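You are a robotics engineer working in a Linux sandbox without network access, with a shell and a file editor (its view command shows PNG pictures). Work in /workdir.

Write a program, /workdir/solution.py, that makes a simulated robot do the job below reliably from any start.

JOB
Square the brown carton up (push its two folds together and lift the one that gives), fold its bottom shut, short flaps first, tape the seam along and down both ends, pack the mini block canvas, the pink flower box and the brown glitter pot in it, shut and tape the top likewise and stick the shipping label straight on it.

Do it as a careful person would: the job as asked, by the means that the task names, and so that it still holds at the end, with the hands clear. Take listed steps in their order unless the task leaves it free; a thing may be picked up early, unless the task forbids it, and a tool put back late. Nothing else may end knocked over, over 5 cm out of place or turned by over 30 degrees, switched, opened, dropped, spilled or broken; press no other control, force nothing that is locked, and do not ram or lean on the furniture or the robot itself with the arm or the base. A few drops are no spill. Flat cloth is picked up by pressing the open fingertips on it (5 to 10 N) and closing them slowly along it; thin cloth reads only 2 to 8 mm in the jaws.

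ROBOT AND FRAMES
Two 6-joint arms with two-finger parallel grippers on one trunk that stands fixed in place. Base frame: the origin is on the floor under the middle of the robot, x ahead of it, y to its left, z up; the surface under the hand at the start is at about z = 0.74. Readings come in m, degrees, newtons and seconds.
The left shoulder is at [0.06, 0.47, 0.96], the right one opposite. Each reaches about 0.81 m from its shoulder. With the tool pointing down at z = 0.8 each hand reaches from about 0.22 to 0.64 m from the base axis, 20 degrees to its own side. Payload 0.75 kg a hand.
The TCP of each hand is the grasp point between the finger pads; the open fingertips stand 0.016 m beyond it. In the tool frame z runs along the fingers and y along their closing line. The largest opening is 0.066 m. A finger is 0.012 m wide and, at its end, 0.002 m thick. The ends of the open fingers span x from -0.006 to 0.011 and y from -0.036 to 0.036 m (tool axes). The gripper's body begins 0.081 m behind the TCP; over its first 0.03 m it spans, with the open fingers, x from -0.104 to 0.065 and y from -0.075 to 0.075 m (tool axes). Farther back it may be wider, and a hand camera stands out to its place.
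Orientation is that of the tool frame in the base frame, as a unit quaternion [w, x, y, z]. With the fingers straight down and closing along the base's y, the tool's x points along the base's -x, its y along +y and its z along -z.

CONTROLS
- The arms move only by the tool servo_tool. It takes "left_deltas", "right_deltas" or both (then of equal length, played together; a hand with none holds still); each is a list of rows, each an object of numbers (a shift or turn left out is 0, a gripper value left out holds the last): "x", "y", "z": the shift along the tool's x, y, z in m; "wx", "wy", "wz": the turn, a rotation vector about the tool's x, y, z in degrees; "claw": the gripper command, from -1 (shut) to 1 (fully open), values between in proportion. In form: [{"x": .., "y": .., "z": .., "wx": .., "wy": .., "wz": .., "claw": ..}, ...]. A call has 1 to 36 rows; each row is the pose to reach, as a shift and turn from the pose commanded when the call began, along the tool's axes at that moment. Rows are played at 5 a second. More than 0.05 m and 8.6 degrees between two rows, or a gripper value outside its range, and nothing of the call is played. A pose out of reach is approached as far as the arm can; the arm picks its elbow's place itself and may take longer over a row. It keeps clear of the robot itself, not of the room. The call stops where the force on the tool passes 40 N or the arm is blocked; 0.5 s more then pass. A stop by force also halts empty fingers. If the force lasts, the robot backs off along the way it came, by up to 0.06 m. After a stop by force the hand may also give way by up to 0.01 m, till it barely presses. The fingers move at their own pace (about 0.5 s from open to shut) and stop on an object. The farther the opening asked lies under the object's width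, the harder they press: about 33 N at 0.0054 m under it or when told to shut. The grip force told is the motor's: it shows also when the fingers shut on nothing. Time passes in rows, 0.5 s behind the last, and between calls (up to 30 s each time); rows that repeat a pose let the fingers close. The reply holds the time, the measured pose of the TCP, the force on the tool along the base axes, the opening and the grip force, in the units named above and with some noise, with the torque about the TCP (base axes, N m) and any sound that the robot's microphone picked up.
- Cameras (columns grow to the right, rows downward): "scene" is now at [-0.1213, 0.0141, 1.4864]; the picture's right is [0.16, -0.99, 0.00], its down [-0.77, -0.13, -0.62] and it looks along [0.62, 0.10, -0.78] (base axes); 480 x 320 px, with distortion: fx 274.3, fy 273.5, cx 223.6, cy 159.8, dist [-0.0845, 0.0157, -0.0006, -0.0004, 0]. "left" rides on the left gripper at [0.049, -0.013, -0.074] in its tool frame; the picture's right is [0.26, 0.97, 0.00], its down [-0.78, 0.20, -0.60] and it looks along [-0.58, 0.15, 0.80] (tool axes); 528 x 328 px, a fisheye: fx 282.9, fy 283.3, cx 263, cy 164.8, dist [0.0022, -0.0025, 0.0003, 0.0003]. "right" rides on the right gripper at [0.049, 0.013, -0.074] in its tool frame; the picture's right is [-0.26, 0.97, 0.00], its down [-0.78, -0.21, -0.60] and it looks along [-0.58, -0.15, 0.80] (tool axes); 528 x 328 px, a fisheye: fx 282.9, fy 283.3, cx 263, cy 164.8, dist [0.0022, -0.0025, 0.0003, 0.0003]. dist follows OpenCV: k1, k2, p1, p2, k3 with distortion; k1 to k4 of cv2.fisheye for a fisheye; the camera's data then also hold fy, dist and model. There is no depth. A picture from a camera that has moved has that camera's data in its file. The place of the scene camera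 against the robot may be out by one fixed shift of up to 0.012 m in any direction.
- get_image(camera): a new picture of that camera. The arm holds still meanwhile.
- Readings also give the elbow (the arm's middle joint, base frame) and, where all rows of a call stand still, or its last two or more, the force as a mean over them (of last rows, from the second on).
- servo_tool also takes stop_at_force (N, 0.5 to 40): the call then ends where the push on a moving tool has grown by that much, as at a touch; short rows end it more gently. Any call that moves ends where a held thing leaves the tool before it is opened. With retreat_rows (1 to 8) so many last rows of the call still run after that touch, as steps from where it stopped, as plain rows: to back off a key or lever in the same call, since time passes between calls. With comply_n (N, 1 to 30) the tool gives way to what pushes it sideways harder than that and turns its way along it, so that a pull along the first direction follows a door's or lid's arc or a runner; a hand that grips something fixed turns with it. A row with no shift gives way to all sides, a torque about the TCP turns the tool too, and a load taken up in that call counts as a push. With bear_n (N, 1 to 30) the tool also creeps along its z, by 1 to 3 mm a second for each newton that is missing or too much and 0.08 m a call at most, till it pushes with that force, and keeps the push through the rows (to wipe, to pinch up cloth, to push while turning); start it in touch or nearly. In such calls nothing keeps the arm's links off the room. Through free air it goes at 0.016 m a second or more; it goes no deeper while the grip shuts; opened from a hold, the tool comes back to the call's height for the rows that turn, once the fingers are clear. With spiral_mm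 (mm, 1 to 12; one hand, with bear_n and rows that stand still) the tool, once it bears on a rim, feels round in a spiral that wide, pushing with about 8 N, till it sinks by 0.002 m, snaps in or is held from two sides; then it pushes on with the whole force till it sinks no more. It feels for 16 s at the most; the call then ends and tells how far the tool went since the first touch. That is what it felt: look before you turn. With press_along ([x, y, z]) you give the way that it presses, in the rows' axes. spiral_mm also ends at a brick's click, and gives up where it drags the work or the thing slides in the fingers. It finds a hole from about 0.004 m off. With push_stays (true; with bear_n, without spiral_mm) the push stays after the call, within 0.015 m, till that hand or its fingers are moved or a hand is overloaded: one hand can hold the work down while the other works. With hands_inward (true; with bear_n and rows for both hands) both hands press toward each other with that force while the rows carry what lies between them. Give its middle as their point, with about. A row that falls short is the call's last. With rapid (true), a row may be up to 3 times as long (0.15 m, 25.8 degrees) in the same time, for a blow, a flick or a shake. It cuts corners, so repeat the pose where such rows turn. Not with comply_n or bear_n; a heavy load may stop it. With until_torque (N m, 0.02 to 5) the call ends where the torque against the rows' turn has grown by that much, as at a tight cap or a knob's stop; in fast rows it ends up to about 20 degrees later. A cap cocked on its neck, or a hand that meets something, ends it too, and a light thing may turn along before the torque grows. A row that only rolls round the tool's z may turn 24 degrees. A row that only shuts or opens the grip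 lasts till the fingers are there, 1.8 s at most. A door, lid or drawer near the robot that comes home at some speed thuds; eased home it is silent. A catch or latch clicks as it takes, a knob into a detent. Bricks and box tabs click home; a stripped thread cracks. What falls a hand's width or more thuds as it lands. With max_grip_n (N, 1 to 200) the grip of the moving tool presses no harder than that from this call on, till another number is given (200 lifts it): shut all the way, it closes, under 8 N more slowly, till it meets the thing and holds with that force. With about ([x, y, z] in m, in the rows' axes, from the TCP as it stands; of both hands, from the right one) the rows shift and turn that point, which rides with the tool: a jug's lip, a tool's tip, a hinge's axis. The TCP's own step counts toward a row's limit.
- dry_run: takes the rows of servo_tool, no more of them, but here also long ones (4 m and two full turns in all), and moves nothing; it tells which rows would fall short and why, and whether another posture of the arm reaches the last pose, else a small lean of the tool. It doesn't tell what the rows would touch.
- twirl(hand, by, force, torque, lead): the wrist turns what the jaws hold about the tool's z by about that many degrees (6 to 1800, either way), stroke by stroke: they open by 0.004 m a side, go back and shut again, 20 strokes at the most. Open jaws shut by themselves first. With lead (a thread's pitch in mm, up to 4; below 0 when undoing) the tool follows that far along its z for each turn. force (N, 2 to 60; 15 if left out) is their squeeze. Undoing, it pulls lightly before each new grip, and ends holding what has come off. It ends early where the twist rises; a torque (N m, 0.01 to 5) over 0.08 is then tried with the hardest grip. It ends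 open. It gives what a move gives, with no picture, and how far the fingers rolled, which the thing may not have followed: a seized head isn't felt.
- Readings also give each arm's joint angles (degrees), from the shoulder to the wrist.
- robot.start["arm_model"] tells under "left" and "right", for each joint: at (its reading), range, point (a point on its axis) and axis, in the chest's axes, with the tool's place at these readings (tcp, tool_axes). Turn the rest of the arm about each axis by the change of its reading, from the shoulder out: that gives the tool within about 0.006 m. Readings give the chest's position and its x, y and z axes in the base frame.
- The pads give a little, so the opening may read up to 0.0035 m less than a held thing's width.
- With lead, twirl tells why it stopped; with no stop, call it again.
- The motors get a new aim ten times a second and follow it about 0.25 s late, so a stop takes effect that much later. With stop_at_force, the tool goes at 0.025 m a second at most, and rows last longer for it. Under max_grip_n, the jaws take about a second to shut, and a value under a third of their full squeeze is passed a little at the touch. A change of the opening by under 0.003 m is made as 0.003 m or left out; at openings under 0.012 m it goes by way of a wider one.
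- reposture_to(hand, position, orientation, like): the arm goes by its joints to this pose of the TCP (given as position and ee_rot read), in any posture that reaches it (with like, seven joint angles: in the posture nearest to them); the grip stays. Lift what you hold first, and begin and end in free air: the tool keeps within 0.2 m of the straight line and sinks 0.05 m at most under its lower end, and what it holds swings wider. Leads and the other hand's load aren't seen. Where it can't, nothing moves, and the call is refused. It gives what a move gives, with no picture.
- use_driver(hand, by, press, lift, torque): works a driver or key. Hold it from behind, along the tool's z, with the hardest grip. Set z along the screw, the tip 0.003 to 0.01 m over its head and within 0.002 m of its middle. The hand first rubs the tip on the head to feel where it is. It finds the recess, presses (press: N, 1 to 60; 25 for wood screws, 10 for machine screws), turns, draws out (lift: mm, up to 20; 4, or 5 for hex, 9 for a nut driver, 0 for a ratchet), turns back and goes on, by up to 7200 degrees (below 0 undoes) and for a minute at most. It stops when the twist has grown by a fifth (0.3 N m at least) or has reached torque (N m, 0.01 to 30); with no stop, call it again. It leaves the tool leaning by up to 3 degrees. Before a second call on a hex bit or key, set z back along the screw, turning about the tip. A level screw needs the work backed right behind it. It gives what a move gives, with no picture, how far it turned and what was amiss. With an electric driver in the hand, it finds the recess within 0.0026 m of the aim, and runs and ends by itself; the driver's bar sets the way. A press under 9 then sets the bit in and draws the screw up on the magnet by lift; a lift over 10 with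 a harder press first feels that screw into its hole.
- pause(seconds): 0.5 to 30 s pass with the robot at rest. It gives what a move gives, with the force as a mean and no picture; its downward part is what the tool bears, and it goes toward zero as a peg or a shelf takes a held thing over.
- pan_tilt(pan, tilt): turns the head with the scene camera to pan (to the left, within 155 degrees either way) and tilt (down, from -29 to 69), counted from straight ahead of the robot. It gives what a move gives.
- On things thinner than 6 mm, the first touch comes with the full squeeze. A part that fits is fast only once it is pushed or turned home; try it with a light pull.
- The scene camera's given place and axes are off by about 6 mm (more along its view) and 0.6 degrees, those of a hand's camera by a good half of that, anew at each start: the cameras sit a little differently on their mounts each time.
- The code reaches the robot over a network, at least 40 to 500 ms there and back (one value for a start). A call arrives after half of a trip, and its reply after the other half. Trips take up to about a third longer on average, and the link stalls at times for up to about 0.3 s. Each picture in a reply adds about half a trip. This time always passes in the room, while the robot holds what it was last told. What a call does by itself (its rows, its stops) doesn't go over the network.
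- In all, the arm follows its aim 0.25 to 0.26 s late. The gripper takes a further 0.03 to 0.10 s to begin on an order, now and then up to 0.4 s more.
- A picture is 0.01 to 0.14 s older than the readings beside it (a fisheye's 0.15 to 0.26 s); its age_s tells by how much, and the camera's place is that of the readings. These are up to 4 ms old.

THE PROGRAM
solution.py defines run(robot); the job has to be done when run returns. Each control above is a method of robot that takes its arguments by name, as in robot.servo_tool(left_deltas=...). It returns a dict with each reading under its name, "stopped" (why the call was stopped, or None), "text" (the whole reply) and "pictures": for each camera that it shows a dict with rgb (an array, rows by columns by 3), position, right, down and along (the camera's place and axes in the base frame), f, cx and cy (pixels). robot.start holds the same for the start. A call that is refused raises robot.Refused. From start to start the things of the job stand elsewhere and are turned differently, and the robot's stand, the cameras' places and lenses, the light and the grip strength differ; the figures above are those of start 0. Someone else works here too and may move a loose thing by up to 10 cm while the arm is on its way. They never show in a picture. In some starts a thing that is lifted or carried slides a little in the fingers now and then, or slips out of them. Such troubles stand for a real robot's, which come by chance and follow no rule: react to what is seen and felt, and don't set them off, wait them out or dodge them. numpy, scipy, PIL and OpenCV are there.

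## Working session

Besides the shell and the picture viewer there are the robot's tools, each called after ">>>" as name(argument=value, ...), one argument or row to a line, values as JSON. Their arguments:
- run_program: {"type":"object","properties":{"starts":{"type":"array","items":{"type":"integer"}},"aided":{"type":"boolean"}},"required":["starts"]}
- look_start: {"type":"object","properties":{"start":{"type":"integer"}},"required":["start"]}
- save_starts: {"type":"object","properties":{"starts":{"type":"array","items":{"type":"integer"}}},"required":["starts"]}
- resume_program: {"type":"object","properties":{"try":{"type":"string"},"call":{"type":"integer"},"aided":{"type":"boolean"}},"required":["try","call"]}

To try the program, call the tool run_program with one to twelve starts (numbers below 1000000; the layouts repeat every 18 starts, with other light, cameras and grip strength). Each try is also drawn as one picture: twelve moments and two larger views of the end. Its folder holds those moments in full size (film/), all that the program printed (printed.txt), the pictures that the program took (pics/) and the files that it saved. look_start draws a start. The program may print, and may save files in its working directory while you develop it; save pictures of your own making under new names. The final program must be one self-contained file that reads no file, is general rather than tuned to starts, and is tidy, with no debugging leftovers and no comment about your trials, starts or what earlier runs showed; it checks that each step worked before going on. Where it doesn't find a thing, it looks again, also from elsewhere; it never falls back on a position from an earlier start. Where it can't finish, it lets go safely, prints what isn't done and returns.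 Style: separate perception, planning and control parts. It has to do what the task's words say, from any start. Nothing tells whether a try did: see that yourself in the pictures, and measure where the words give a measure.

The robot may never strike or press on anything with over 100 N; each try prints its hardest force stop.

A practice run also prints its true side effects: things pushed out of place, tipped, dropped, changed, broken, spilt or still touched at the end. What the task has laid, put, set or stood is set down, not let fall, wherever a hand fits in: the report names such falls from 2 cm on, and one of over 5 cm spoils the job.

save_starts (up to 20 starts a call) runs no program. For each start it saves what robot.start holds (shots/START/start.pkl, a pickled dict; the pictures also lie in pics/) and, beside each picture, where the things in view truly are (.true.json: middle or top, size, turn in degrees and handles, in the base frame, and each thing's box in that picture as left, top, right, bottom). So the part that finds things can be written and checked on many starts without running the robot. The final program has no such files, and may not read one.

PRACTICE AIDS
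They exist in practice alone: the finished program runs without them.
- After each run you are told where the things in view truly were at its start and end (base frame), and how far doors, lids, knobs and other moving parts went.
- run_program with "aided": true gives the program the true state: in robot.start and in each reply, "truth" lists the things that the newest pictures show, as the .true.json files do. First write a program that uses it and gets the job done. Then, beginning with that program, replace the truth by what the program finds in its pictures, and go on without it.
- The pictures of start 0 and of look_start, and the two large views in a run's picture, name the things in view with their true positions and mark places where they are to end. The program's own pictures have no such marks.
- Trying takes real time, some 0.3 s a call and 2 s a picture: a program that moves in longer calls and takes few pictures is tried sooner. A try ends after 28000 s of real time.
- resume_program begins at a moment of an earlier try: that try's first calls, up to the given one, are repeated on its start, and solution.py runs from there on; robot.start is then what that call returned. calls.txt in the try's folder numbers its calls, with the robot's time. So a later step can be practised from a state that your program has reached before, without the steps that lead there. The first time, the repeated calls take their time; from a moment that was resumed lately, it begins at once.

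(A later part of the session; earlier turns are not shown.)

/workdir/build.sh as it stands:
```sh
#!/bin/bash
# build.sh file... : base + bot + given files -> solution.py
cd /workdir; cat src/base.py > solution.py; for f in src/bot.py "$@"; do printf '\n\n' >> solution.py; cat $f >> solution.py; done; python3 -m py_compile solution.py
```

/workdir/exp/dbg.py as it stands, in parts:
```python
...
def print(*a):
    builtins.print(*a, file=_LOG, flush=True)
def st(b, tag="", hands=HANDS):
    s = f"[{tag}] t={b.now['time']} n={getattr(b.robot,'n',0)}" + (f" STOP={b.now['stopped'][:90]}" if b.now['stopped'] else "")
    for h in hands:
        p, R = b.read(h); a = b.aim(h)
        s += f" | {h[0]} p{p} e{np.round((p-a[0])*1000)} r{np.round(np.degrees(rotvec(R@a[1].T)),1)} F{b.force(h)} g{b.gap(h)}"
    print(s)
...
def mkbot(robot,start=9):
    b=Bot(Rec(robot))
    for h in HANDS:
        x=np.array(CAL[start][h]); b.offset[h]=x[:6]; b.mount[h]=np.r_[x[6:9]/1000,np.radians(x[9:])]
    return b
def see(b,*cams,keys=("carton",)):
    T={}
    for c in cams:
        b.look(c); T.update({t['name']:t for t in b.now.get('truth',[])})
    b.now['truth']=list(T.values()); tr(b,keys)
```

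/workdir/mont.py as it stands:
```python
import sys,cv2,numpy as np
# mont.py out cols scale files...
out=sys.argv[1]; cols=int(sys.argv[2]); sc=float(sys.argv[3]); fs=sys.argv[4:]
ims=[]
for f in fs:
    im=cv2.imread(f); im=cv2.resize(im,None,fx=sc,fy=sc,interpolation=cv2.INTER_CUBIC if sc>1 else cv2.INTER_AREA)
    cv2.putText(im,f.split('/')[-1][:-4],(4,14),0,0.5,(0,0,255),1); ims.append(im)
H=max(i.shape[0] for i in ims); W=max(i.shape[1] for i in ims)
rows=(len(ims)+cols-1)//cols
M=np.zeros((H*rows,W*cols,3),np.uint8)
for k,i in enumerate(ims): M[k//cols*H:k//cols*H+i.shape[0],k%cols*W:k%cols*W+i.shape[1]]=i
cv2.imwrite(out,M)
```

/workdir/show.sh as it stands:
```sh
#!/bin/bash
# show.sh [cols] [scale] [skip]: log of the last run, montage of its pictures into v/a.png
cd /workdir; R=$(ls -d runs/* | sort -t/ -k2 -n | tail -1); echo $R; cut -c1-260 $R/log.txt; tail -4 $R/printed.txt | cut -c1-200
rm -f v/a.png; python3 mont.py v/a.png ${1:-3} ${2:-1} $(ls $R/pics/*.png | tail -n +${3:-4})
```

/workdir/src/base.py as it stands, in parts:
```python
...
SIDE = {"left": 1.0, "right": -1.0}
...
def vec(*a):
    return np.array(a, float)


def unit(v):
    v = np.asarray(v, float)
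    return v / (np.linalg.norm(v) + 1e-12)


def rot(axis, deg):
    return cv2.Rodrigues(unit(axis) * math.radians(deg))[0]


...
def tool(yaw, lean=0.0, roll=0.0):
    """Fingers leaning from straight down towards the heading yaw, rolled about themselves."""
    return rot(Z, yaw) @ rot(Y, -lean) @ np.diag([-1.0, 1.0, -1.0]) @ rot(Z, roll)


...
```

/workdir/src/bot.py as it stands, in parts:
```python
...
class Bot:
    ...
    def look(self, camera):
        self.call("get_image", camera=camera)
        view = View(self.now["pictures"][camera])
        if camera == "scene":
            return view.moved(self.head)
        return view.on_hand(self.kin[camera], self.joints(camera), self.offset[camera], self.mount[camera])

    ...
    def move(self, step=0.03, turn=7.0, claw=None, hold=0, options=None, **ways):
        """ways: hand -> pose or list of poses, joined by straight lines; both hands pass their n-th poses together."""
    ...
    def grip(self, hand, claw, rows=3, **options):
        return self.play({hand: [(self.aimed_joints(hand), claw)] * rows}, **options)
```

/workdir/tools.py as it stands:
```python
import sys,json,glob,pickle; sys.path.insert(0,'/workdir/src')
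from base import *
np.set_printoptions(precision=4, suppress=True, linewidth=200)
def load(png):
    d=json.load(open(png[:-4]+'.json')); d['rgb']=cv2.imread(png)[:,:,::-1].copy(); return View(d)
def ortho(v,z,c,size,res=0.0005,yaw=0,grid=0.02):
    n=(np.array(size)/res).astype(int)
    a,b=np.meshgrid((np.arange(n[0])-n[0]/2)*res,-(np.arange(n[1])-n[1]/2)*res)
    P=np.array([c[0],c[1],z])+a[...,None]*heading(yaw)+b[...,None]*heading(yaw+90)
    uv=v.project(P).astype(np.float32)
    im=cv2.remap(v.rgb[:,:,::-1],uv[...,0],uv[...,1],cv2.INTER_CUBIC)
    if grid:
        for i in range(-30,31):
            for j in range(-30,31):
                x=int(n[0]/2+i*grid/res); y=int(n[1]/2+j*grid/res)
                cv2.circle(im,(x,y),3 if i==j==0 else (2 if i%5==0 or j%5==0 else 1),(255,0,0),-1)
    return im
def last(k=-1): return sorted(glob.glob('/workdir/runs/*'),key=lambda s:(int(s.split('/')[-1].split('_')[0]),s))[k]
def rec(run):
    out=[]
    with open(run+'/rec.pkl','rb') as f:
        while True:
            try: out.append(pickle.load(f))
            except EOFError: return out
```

```bash
cd /workdir; cat > exp/gun.py <<'E'
ROLLER=vec(.140,-.051,0); GRIP=vec(-.04,-.0175,-.009); GLEAN=35
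def gunpose(roller,back,tilt,gz):
    """tool pose: roller at given point; back = travel direction, gz = roller axis (towards the hand)"""
    gz=unit(gz); gx0=-unit(back); G=np.column_stack([gx0,np.cross(gz,gx0),gz])@rot(Z,-tilt)
    return roller+G@(GRIP-ROLLER), G@tool(0,GLEAN)
def campose(h,eye,at,roll=0):
    d=unit(at-eye); s=SIDE[h]
    yaw=math.degrees(math.atan2(d[1],d[0])); lean=math.degrees(math.acos(-d[2]))
    R=tool(yaw,lean,roll); c=unit(vec(-.42,.14*s,.9)); ax=np.cross(c,Z)
    R=R@rot(ax,math.degrees(math.acos(c[2])))
    return eye-R@vec(.049,-.013*s,-.074),R
def takegun(b,c=vec(.464,-.511,.769),yaw=10,lift=.15):
    G=rot(Z,yaw); h=c+G@GRIP; R=tool(yaw,GLEAN)
    b.move(right=(h+Z*.08,R),claw=0.6)
    b.move(right=(h,R),step=.015,hold=2)
    b.grip('right',-1,4)
    b.move(right=(h+Z*lift,R),step=.01); st(b,'lift',['right'])
E
cat > exp/e6.py <<'E'
def run(robot):
    b=mkbot(robot); robot=b.robot
    b.move(left=(vec(.42,-.03,.85),tool(-70,40)))
    b.move(left=(vec(.42,-.03,.755),tool(-70,40)),step=.015); st(b,'hold',['left'])
    takegun(b); b.look('right')
    y=-.24
    P=lambda x,z,t: gunpose(vec(x,y,z),-X,t,-Y)
    b.move(right=P(.54,.83,25),step=.02,turn=5); st(b,'up',['right']); see(b,'left','scene',keys=['gun'])
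    for z in [.775,.765,.755,.745]:
        b.move(right=P(.54,z,25),step=.01,hold=2); st(b,f'z{z}',['right'])
    see(b,'left',keys=['gun'])
    for x in [.51,.48,.45,.42]:
        b.move(right=P(x,.745,25),step=.01,hold=2); st(b,f'x{x}',['right'])
    see(b,'left','scene',keys=['gun'])
    b.move(right=P(.40,.80,25),step=.01,hold=2); st(b,f'raise',['right'])
    see(b,'left','scene',keys=['gun'])
    for t in [45,65,85]:
        b.move(right=P(.40,.80,t),step=.015,turn=4,hold=2); st(b,f't{t}',['right']); print([l for l in b.now['text'].split('\n') if 'sound' in l or 'hear' in l])
        see(b,'left',keys=['gun'])
    see(b,'scene')
E
./build.sh exp/dbg.py exp/gun.py exp/e6.py; python3 sim.py 2>&1 | tail -4
```

```text
WARN right [ 0.425 -0.512  0.86 ] [-14.   2. 138.  59.  16. -74.] [ -8.  -2. 138.  35.  17. -45.] 40
WARN right [ 0.433 -0.536  0.847] [ -19.    7.  137.   80.   18. -100.] [-14.   2. 138.  59.  16. -74.] 41
ok 43 s
```

>>> run_program(
  starts=[9],
  aided=true,
)

```text
start 9: the program ran to its end; ended at 47 s after 31 calls; force stops 0; side effects: order carton left is still touched; tape gun is still touched; picture: runs/010_start9/film.png
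truly, at the start (base frame, m): brown carton middle [0.435, -0.09, 0.742], turned -90.0 degrees; mini block canvas middle [0.35, 0.1, 0.757], turned -87.0 degrees; brown carton inside top [0.385, -0.09, 0.823], turned -90.0 degrees; pink flower box middle [0.408, 0.21, 0.757], turned -159.0 degrees; brown glitter pot middle [0.517, 0.065, 0.76], turned 143.0 degrees; shipping label middle [0.545, 0.175, 0.815], turned -90.0 degrees; label feeder middle [0.571, 0.175, 0.777], turned -90.0 degrees; brown carton left bottom flap middle [0.343, -0.06, 0.748], turned to 0.0 degrees (shut 90.0, open 0.0); brown carton back bottom flap middle [0.339, -0.25, 0.751], turned to 0.0 degrees (shut 90.0, open 0.0); brown carton front bottom flap middle [0.339, -0.09, 0.742], turned to 0.0 degrees (shut 90.0, open 0.0); brown carton left wall middle [0.435, -0.06, 0.748], turned to 2.0 degrees (shut 90.0, open 0.0); brown carton back wall middle [0.435, -0.25, 0.751], turned to 178.0 degrees (shut 90.0, open 0.0); brown carton left top flap middle [0.527, -0.06, 0.748], turned to 0.0 degrees (shut 90.0, open 0.0); brown carton front top flap middle [0.531, -0.09, 0.742], turned to 0.0 degrees (shut 90.0, open 0.0); brown carton back top flap middle [0.531, -0.25, 0.751], turned to 0.0 degrees (shut 90.0, open 0.0)
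truly, at the end (base frame, m): brown carton middle [0.437, -0.094, 0.742], turned -90.0 degrees; mini block canvas middle [0.35, 0.1, 0.757], turned -87.0 degrees; brown carton inside top [0.387, -0.094, 0.823], turned -90.0 degrees; pink flower box middle [0.408, 0.21, 0.757], turned -159.0 degrees; brown glitter pot middle [0.517, 0.065, 0.76], turned 143.0 degrees; shipping label middle [0.545, 0.175, 0.815], turned -90.0 degrees; brown carton left wall middle [0.437, -0.064, 0.748], turned to 2.0 degrees (shut 90.0, open 0.0); red tape gun middle [0.431, -0.234, 0.937], turned 24.0 degrees; brown carton left bottom flap middle [0.345, -0.064, 0.748], turned to 0.0 degrees (shut 90.0, open 0.0); brown carton front bottom flap middle [0.341, -0.094, 0.742], turned to 0.0 degrees (shut 90.0, open 0.0); brown carton left top flap middle [0.529, -0.063, 0.748], turned to 0.0 degrees (shut 90.0, open 0.0); brown carton front top flap middle [0.533, -0.094, 0.742], turned to 0.0 degrees (shut 90.0, open 0.0); brown carton back wall middle [0.437, -0.254, 0.751], turned to 178.0 degrees (shut 90.0, open 0.0); brown carton back bottom flap middle [0.341, -0.254, 0.751], turned to 0.0 degrees (shut 90.0, open 0.0); brown carton back top flap middle [0.534, -0.253, 0.751], turned to 0.5 degrees (shut 90.0, open 0.0); label feeder middle [0.571, 0.175, 0.777], turned -90.0 degrees
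truly, parts that move: brown carton left bottom flap turns from 90 (shut) to 0 (open) degrees: 0 at the start, 0 to 0 on the way, 0 at the end; brown carton back bottom flap turns from 90 (shut) to 0 (open) degrees: 0 at the start, 0 to 0 on the way, 0 at the end; brown carton front bottom flap turns from 90 (shut) to 0 (open) degrees: 0 at the start, 0 to 0 on the way, 0 at the end; brown carton left wall turns from 90 (shut) to 0 (open) degrees: 2 at the start, 2 to 2 on the way, 2 at the end; brown carton back wall turns from 90 (shut) to 0 (open) degrees: 178 at the start, 178 to 178 on the way, 178 at the end; brown carton left top flap turns from 90 (shut) to 0 (open) degrees: 0 at the start, 0 to 0 on the way, 0 at the end; brown carton front top flap turns from 90 (shut) to 0 (open) degrees: 0 at the start, 0 to 0 on the way, 0 at the end; brown carton back top flap turns from 90 (shut) to 0 (open) degrees: 0 at the start, 0 to 0.5 on the way, 0.5 at the end
```

```bash
cd /workdir; ./show.sh 3 1.1
```

```text
runs/010_start9
[hold] t=5.1 n=2 | l p[ 0.423 -0.032  0.769] e[ 3. -2. 14.] r[-0.9 -0.1  0.2] F[-6.3  8.3 13.3] g0.066
[lift] t=16.9 n=6 | r p[ 0.422 -0.534  0.899] e[ -6.   1. -11.] r[0.1 1.7 0.5] F[  2.8   0.5 -12.8] g0.0217
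[up] t=21.9 n=8 | r p[ 0.39  -0.23   0.934] e[-1.  1. -2.] r[-0.1  1.4  0.1] F[2.2 0.3 2.1] g0.0217
    red tape gun@[0.437, -0.233, 0.932] y3.0 t91
[z0.775] t=24.7 n=11 | r p[ 0.386 -0.231  0.878] e[-5. -0. -3.] r[ 0.2  2.2 -0. ] F[-3.  -0.3  3.1] g0.0217
[z0.765] t=26.0 n=12 | r p[ 0.387 -0.231  0.871] e[-4.  0. -1.] r[-0.6 -0.   0.7] F[-4.3 -1.7  4. ] g0.0217
[z0.755] t=27.3 n=13 | r p[ 0.389 -0.23   0.864] e[-2.  1.  3.] r[-0.9 -1.8  0.9] F[-4.  -2.1  5.9] g0.0217
[z0.745] t=28.6 n=14 | r p[ 0.39  -0.23   0.857] e[-1.  1.  5.] r[-1.2 -3.   0.9] F[-3.7 -1.2  8.5] g0.0221
    red tape gun@[0.436, -0.232, 0.859] y3.0 t90
[x0.51] t=30.6 n=16 | r p[ 0.364 -0.231  0.854] e[3. 0. 3.] r[-1.1 -3.2  0.5] F[5.7 0.4 0.8] g0.0222
[x0.48] t=32.3 n=17 | r p[ 0.335 -0.231  0.853] e[4. 0. 2.] r[-1.  -3.   0.4] F[ 4.6  0.2 -4.4] g0.0223
[x0.45] t=34.0 n=18 | r p[ 0.304 -0.231  0.854] e[3. 0. 3.] r[-0.6 -2.7  0.4] F[4.6 1.3 6. ] g0.0223
[x0.42] t=35.7 n=19 | r p[ 0.275 -0.229  0.854] e[4. 2. 3.] r[-0.5 -2.8  0.5] F[5.2 2.6 4.2] g0.0223
    red tape gun@[0.321, -0.231, 0.857] y2.0 t90
[raise] t=38.5 n=22 | r p[ 0.25  -0.232  0.899] e[-1. -1. -7.] r[-0.4  1.7 -0.5] F[  4.5   0.9 -18.6] g0.0217
    red tape gun@[0.297, -0.235, 0.896] y2.0 t91
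[t45] t=41.2 n=25 | r p[ 0.291 -0.232  0.941] e[ -5.  -1. -10.] r[-0.7  2.6 -0.5] F[  0.9   0.5 -12.6] g0.0217
[]
    red tape gun@[0.333, -0.234, 0.922] y3.0 t91
[t65] t=43.5 n=27 | r p[ 0.349 -0.233  0.972] e[-5. -2. -5.] r[-0.6  1.1 -0.2] F[-7.9 -0.6 -4.4] g0.0217
[]
    red tape gun@[0.382, -0.236, 0.941] y5.0 t92
[t85] t=45.9 n=29 | r p[ 0.411 -0.231  0.978] e[-6.  0. -4.] r[-0.6  0.7 -0.1] F[-9.1 -0.6 -3.1] g0.0217
[]
    red tape gun@[0.431, -0.234, 0.937] y24.0 t92
     back B=0; back T=0; back wall=178; front B=0; front T=0; left B=0; left T=0; left wall=2; right wall=2;@[0.437, -0.094, 0.742] y-90.0 t0
```

View /workdir/v/a.png

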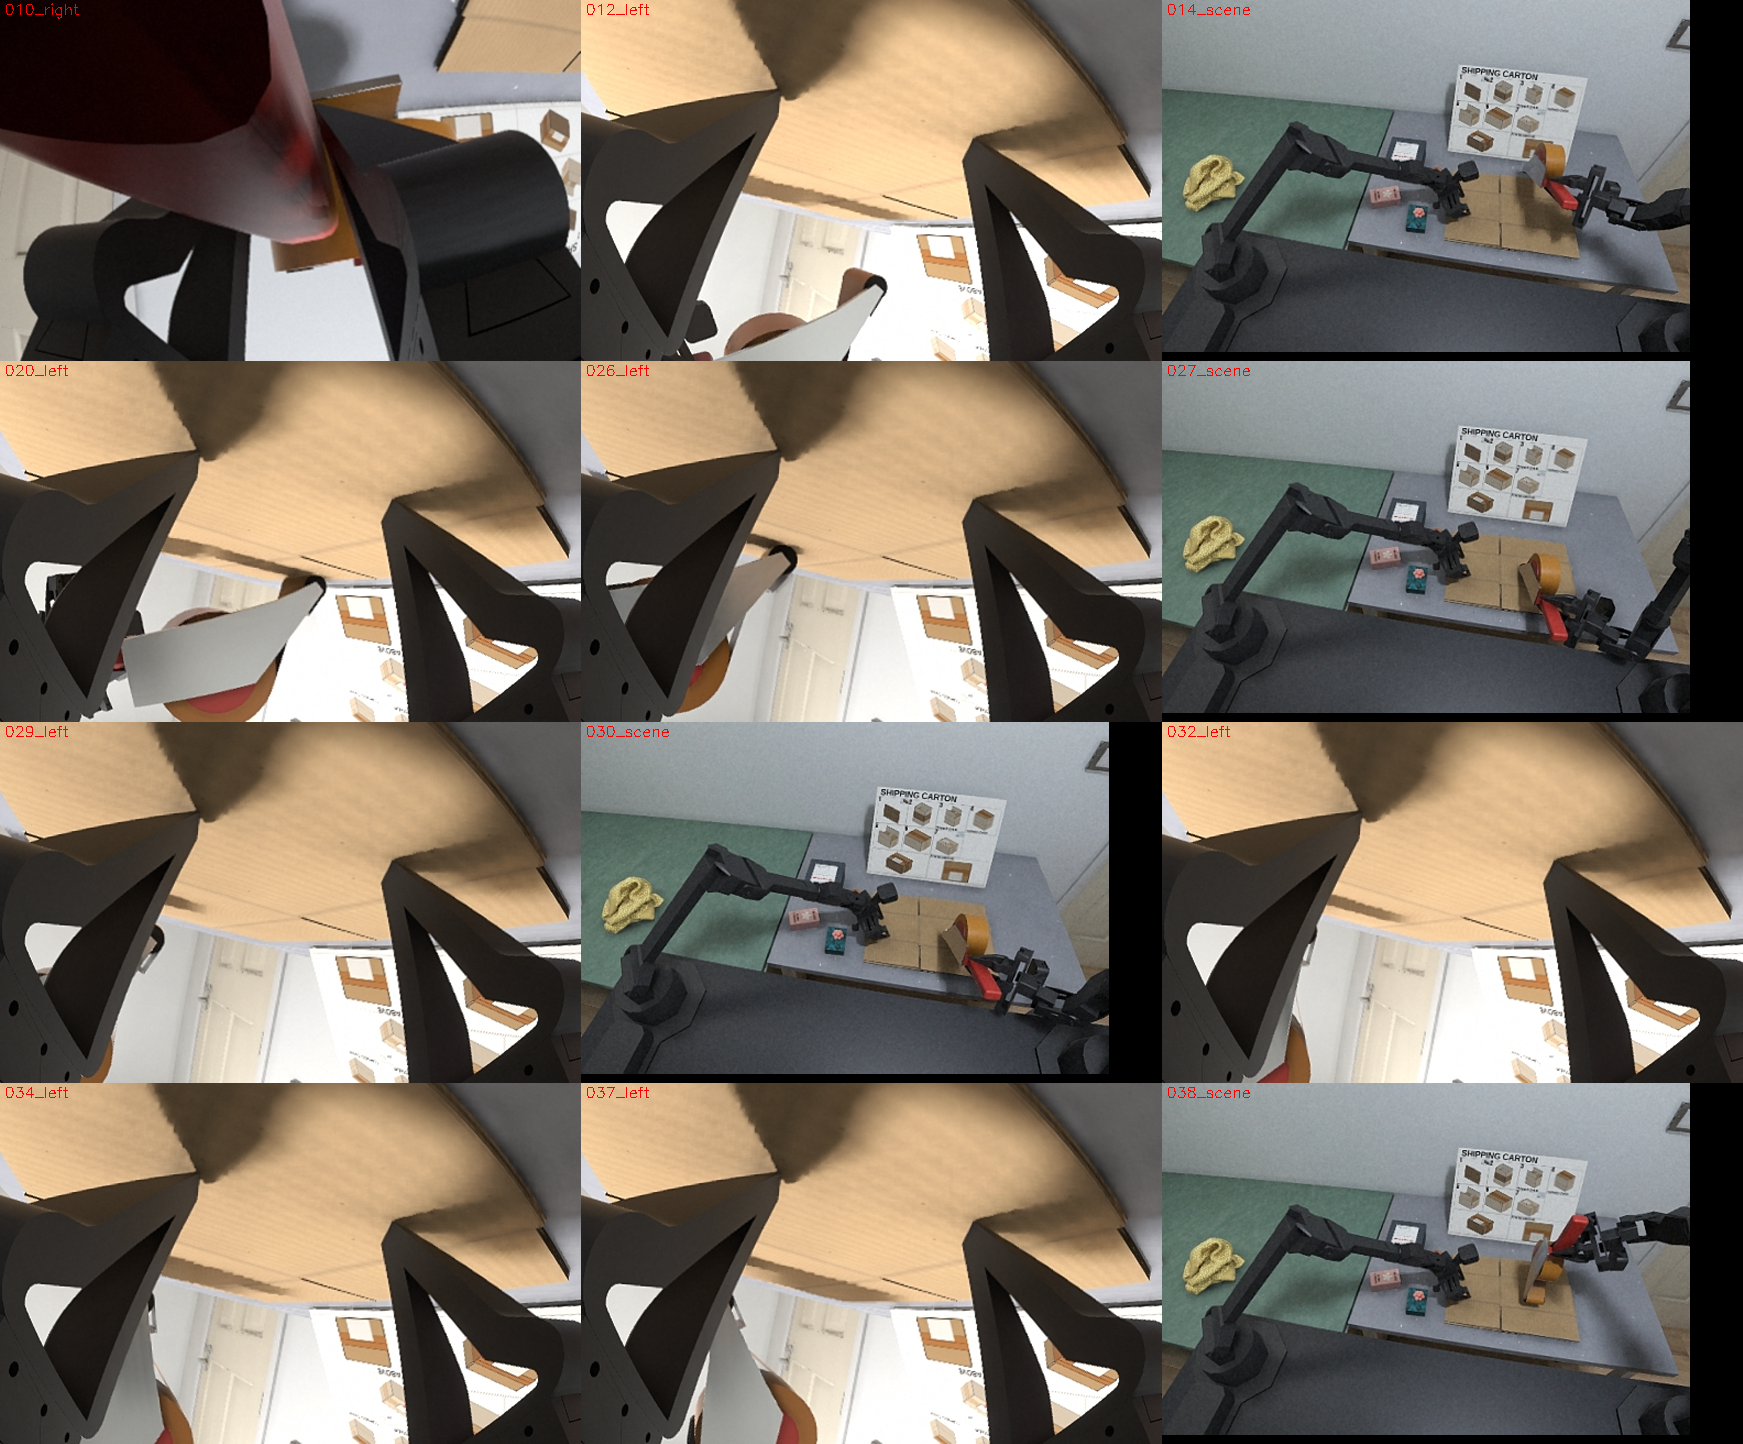

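```bash
cd /workdir && ls -la . src exp runs | head -100
```

```text
.:
total 104
drwxr-xr-x 10 agent agent  4096 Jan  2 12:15 .
drwxr-xr-x 22 root  root   4096 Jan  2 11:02 ..
drwxr-xr-x  2 agent agent  4096 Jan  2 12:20 __pycache__
-rw-r--r--  1 agent agent  1005 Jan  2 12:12 an1.py
-rw-r--r--  1 agent agent  4145 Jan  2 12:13 an2.py
-rw-r--r--  1 agent agent  2417 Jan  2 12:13 an3.py
-rw-r--r--  1 agent agent  1679 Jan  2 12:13 an4.py
-rwxr-xr-x  1 agent agent   239 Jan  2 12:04 build.sh
drwxr-xr-x  2 agent agent  4096 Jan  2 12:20 exp
-rw-r--r--  1 agent agent   600 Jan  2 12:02 mont.py
drwxr-xr-x  2 agent agent  4096 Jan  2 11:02 pics
drwxr-xr-x 13 agent agent  4096 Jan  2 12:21 runs
drwxr-xr-x 20 agent agent  4096 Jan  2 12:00 shots
-rwxr-xr-x  1 agent agent   327 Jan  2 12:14 show.sh
-rw-r--r--  1 agent agent  2134 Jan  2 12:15 sim.py
-rw-r--r--  1 agent agent 16652 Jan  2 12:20 solution.py
drwxr-xr-x  2 agent agent  4096 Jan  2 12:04 src
drwxr-xr-x  3 agent agent  4096 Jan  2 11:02 start0
-rw-r--r--  1 agent agent  1167 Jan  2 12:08 tools.py
drwxr-xr-x  2 agent agent  4096 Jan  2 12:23 v

exp:
total 40
drwxr-xr-x  2 agent agent 4096 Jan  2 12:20 .
drwxr-xr-x 10 agent agent 4096 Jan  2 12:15 ..
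-rw-r--r--  1 agent agent 2448 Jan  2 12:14 dbg.py
-rw-r--r--  1 agent agent 1470 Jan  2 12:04 e1.py
-rw-r--r--  1 agent agent 1124 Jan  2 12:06 e2.py
-rw-r--r--  1 agent agent 1446 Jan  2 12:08 e3.py
-rw-r--r--  1 agent agent 1654 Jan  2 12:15 e4.py
-rw-r--r--  1 agent agent  927 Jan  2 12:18 e5.py
-rw-r--r--  1 agent agent 1024 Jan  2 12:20 e6.py
-rw-r--r--  1 agent agent  920 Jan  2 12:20 gun.py

runs:
total 52
drwxr-xr-x 13 agent agent 4096 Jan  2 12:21 .
drwxr-xr-x 10 agent agent 4096 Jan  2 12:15 ..
drwxr-xr-x  3 agent agent 4096 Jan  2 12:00 002_start1
drwxr-xr-x  4 agent agent 4096 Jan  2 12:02 003_start0
drwxr-xr-x  4 agent agent 4096 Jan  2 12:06 004_start6
drwxr-xr-x  4 agent agent 4096 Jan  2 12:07 005_start6
drwxr-xr-x  4 agent agent 4096 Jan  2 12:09 006_start0
drwxr-xr-x  4 agent agent 4096 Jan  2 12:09 006_start9
drwxr-xr-x  4 agent agent 4096 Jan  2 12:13 007_start0
drwxr-xr-x  4 agent agent 4096 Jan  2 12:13 007_start9
drwxr-xr-x  4 agent agent 4096 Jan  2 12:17 008_start9
drwxr-xr-x  4 agent agent 4096 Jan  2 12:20 009_start9
drwxr-xr-x  4 agent agent 4096 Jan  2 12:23 010_start9

src:
total 24
drwxr-xr-x  2 agent agent 4096 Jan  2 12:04 .
drwxr-xr-x 10 agent agent 4096 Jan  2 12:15 ..
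-rw-r--r--  1 agent agent 6816 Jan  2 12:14 base.py
-rw-r--r--  1 agent agent 5436 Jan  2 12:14 bot.py
```

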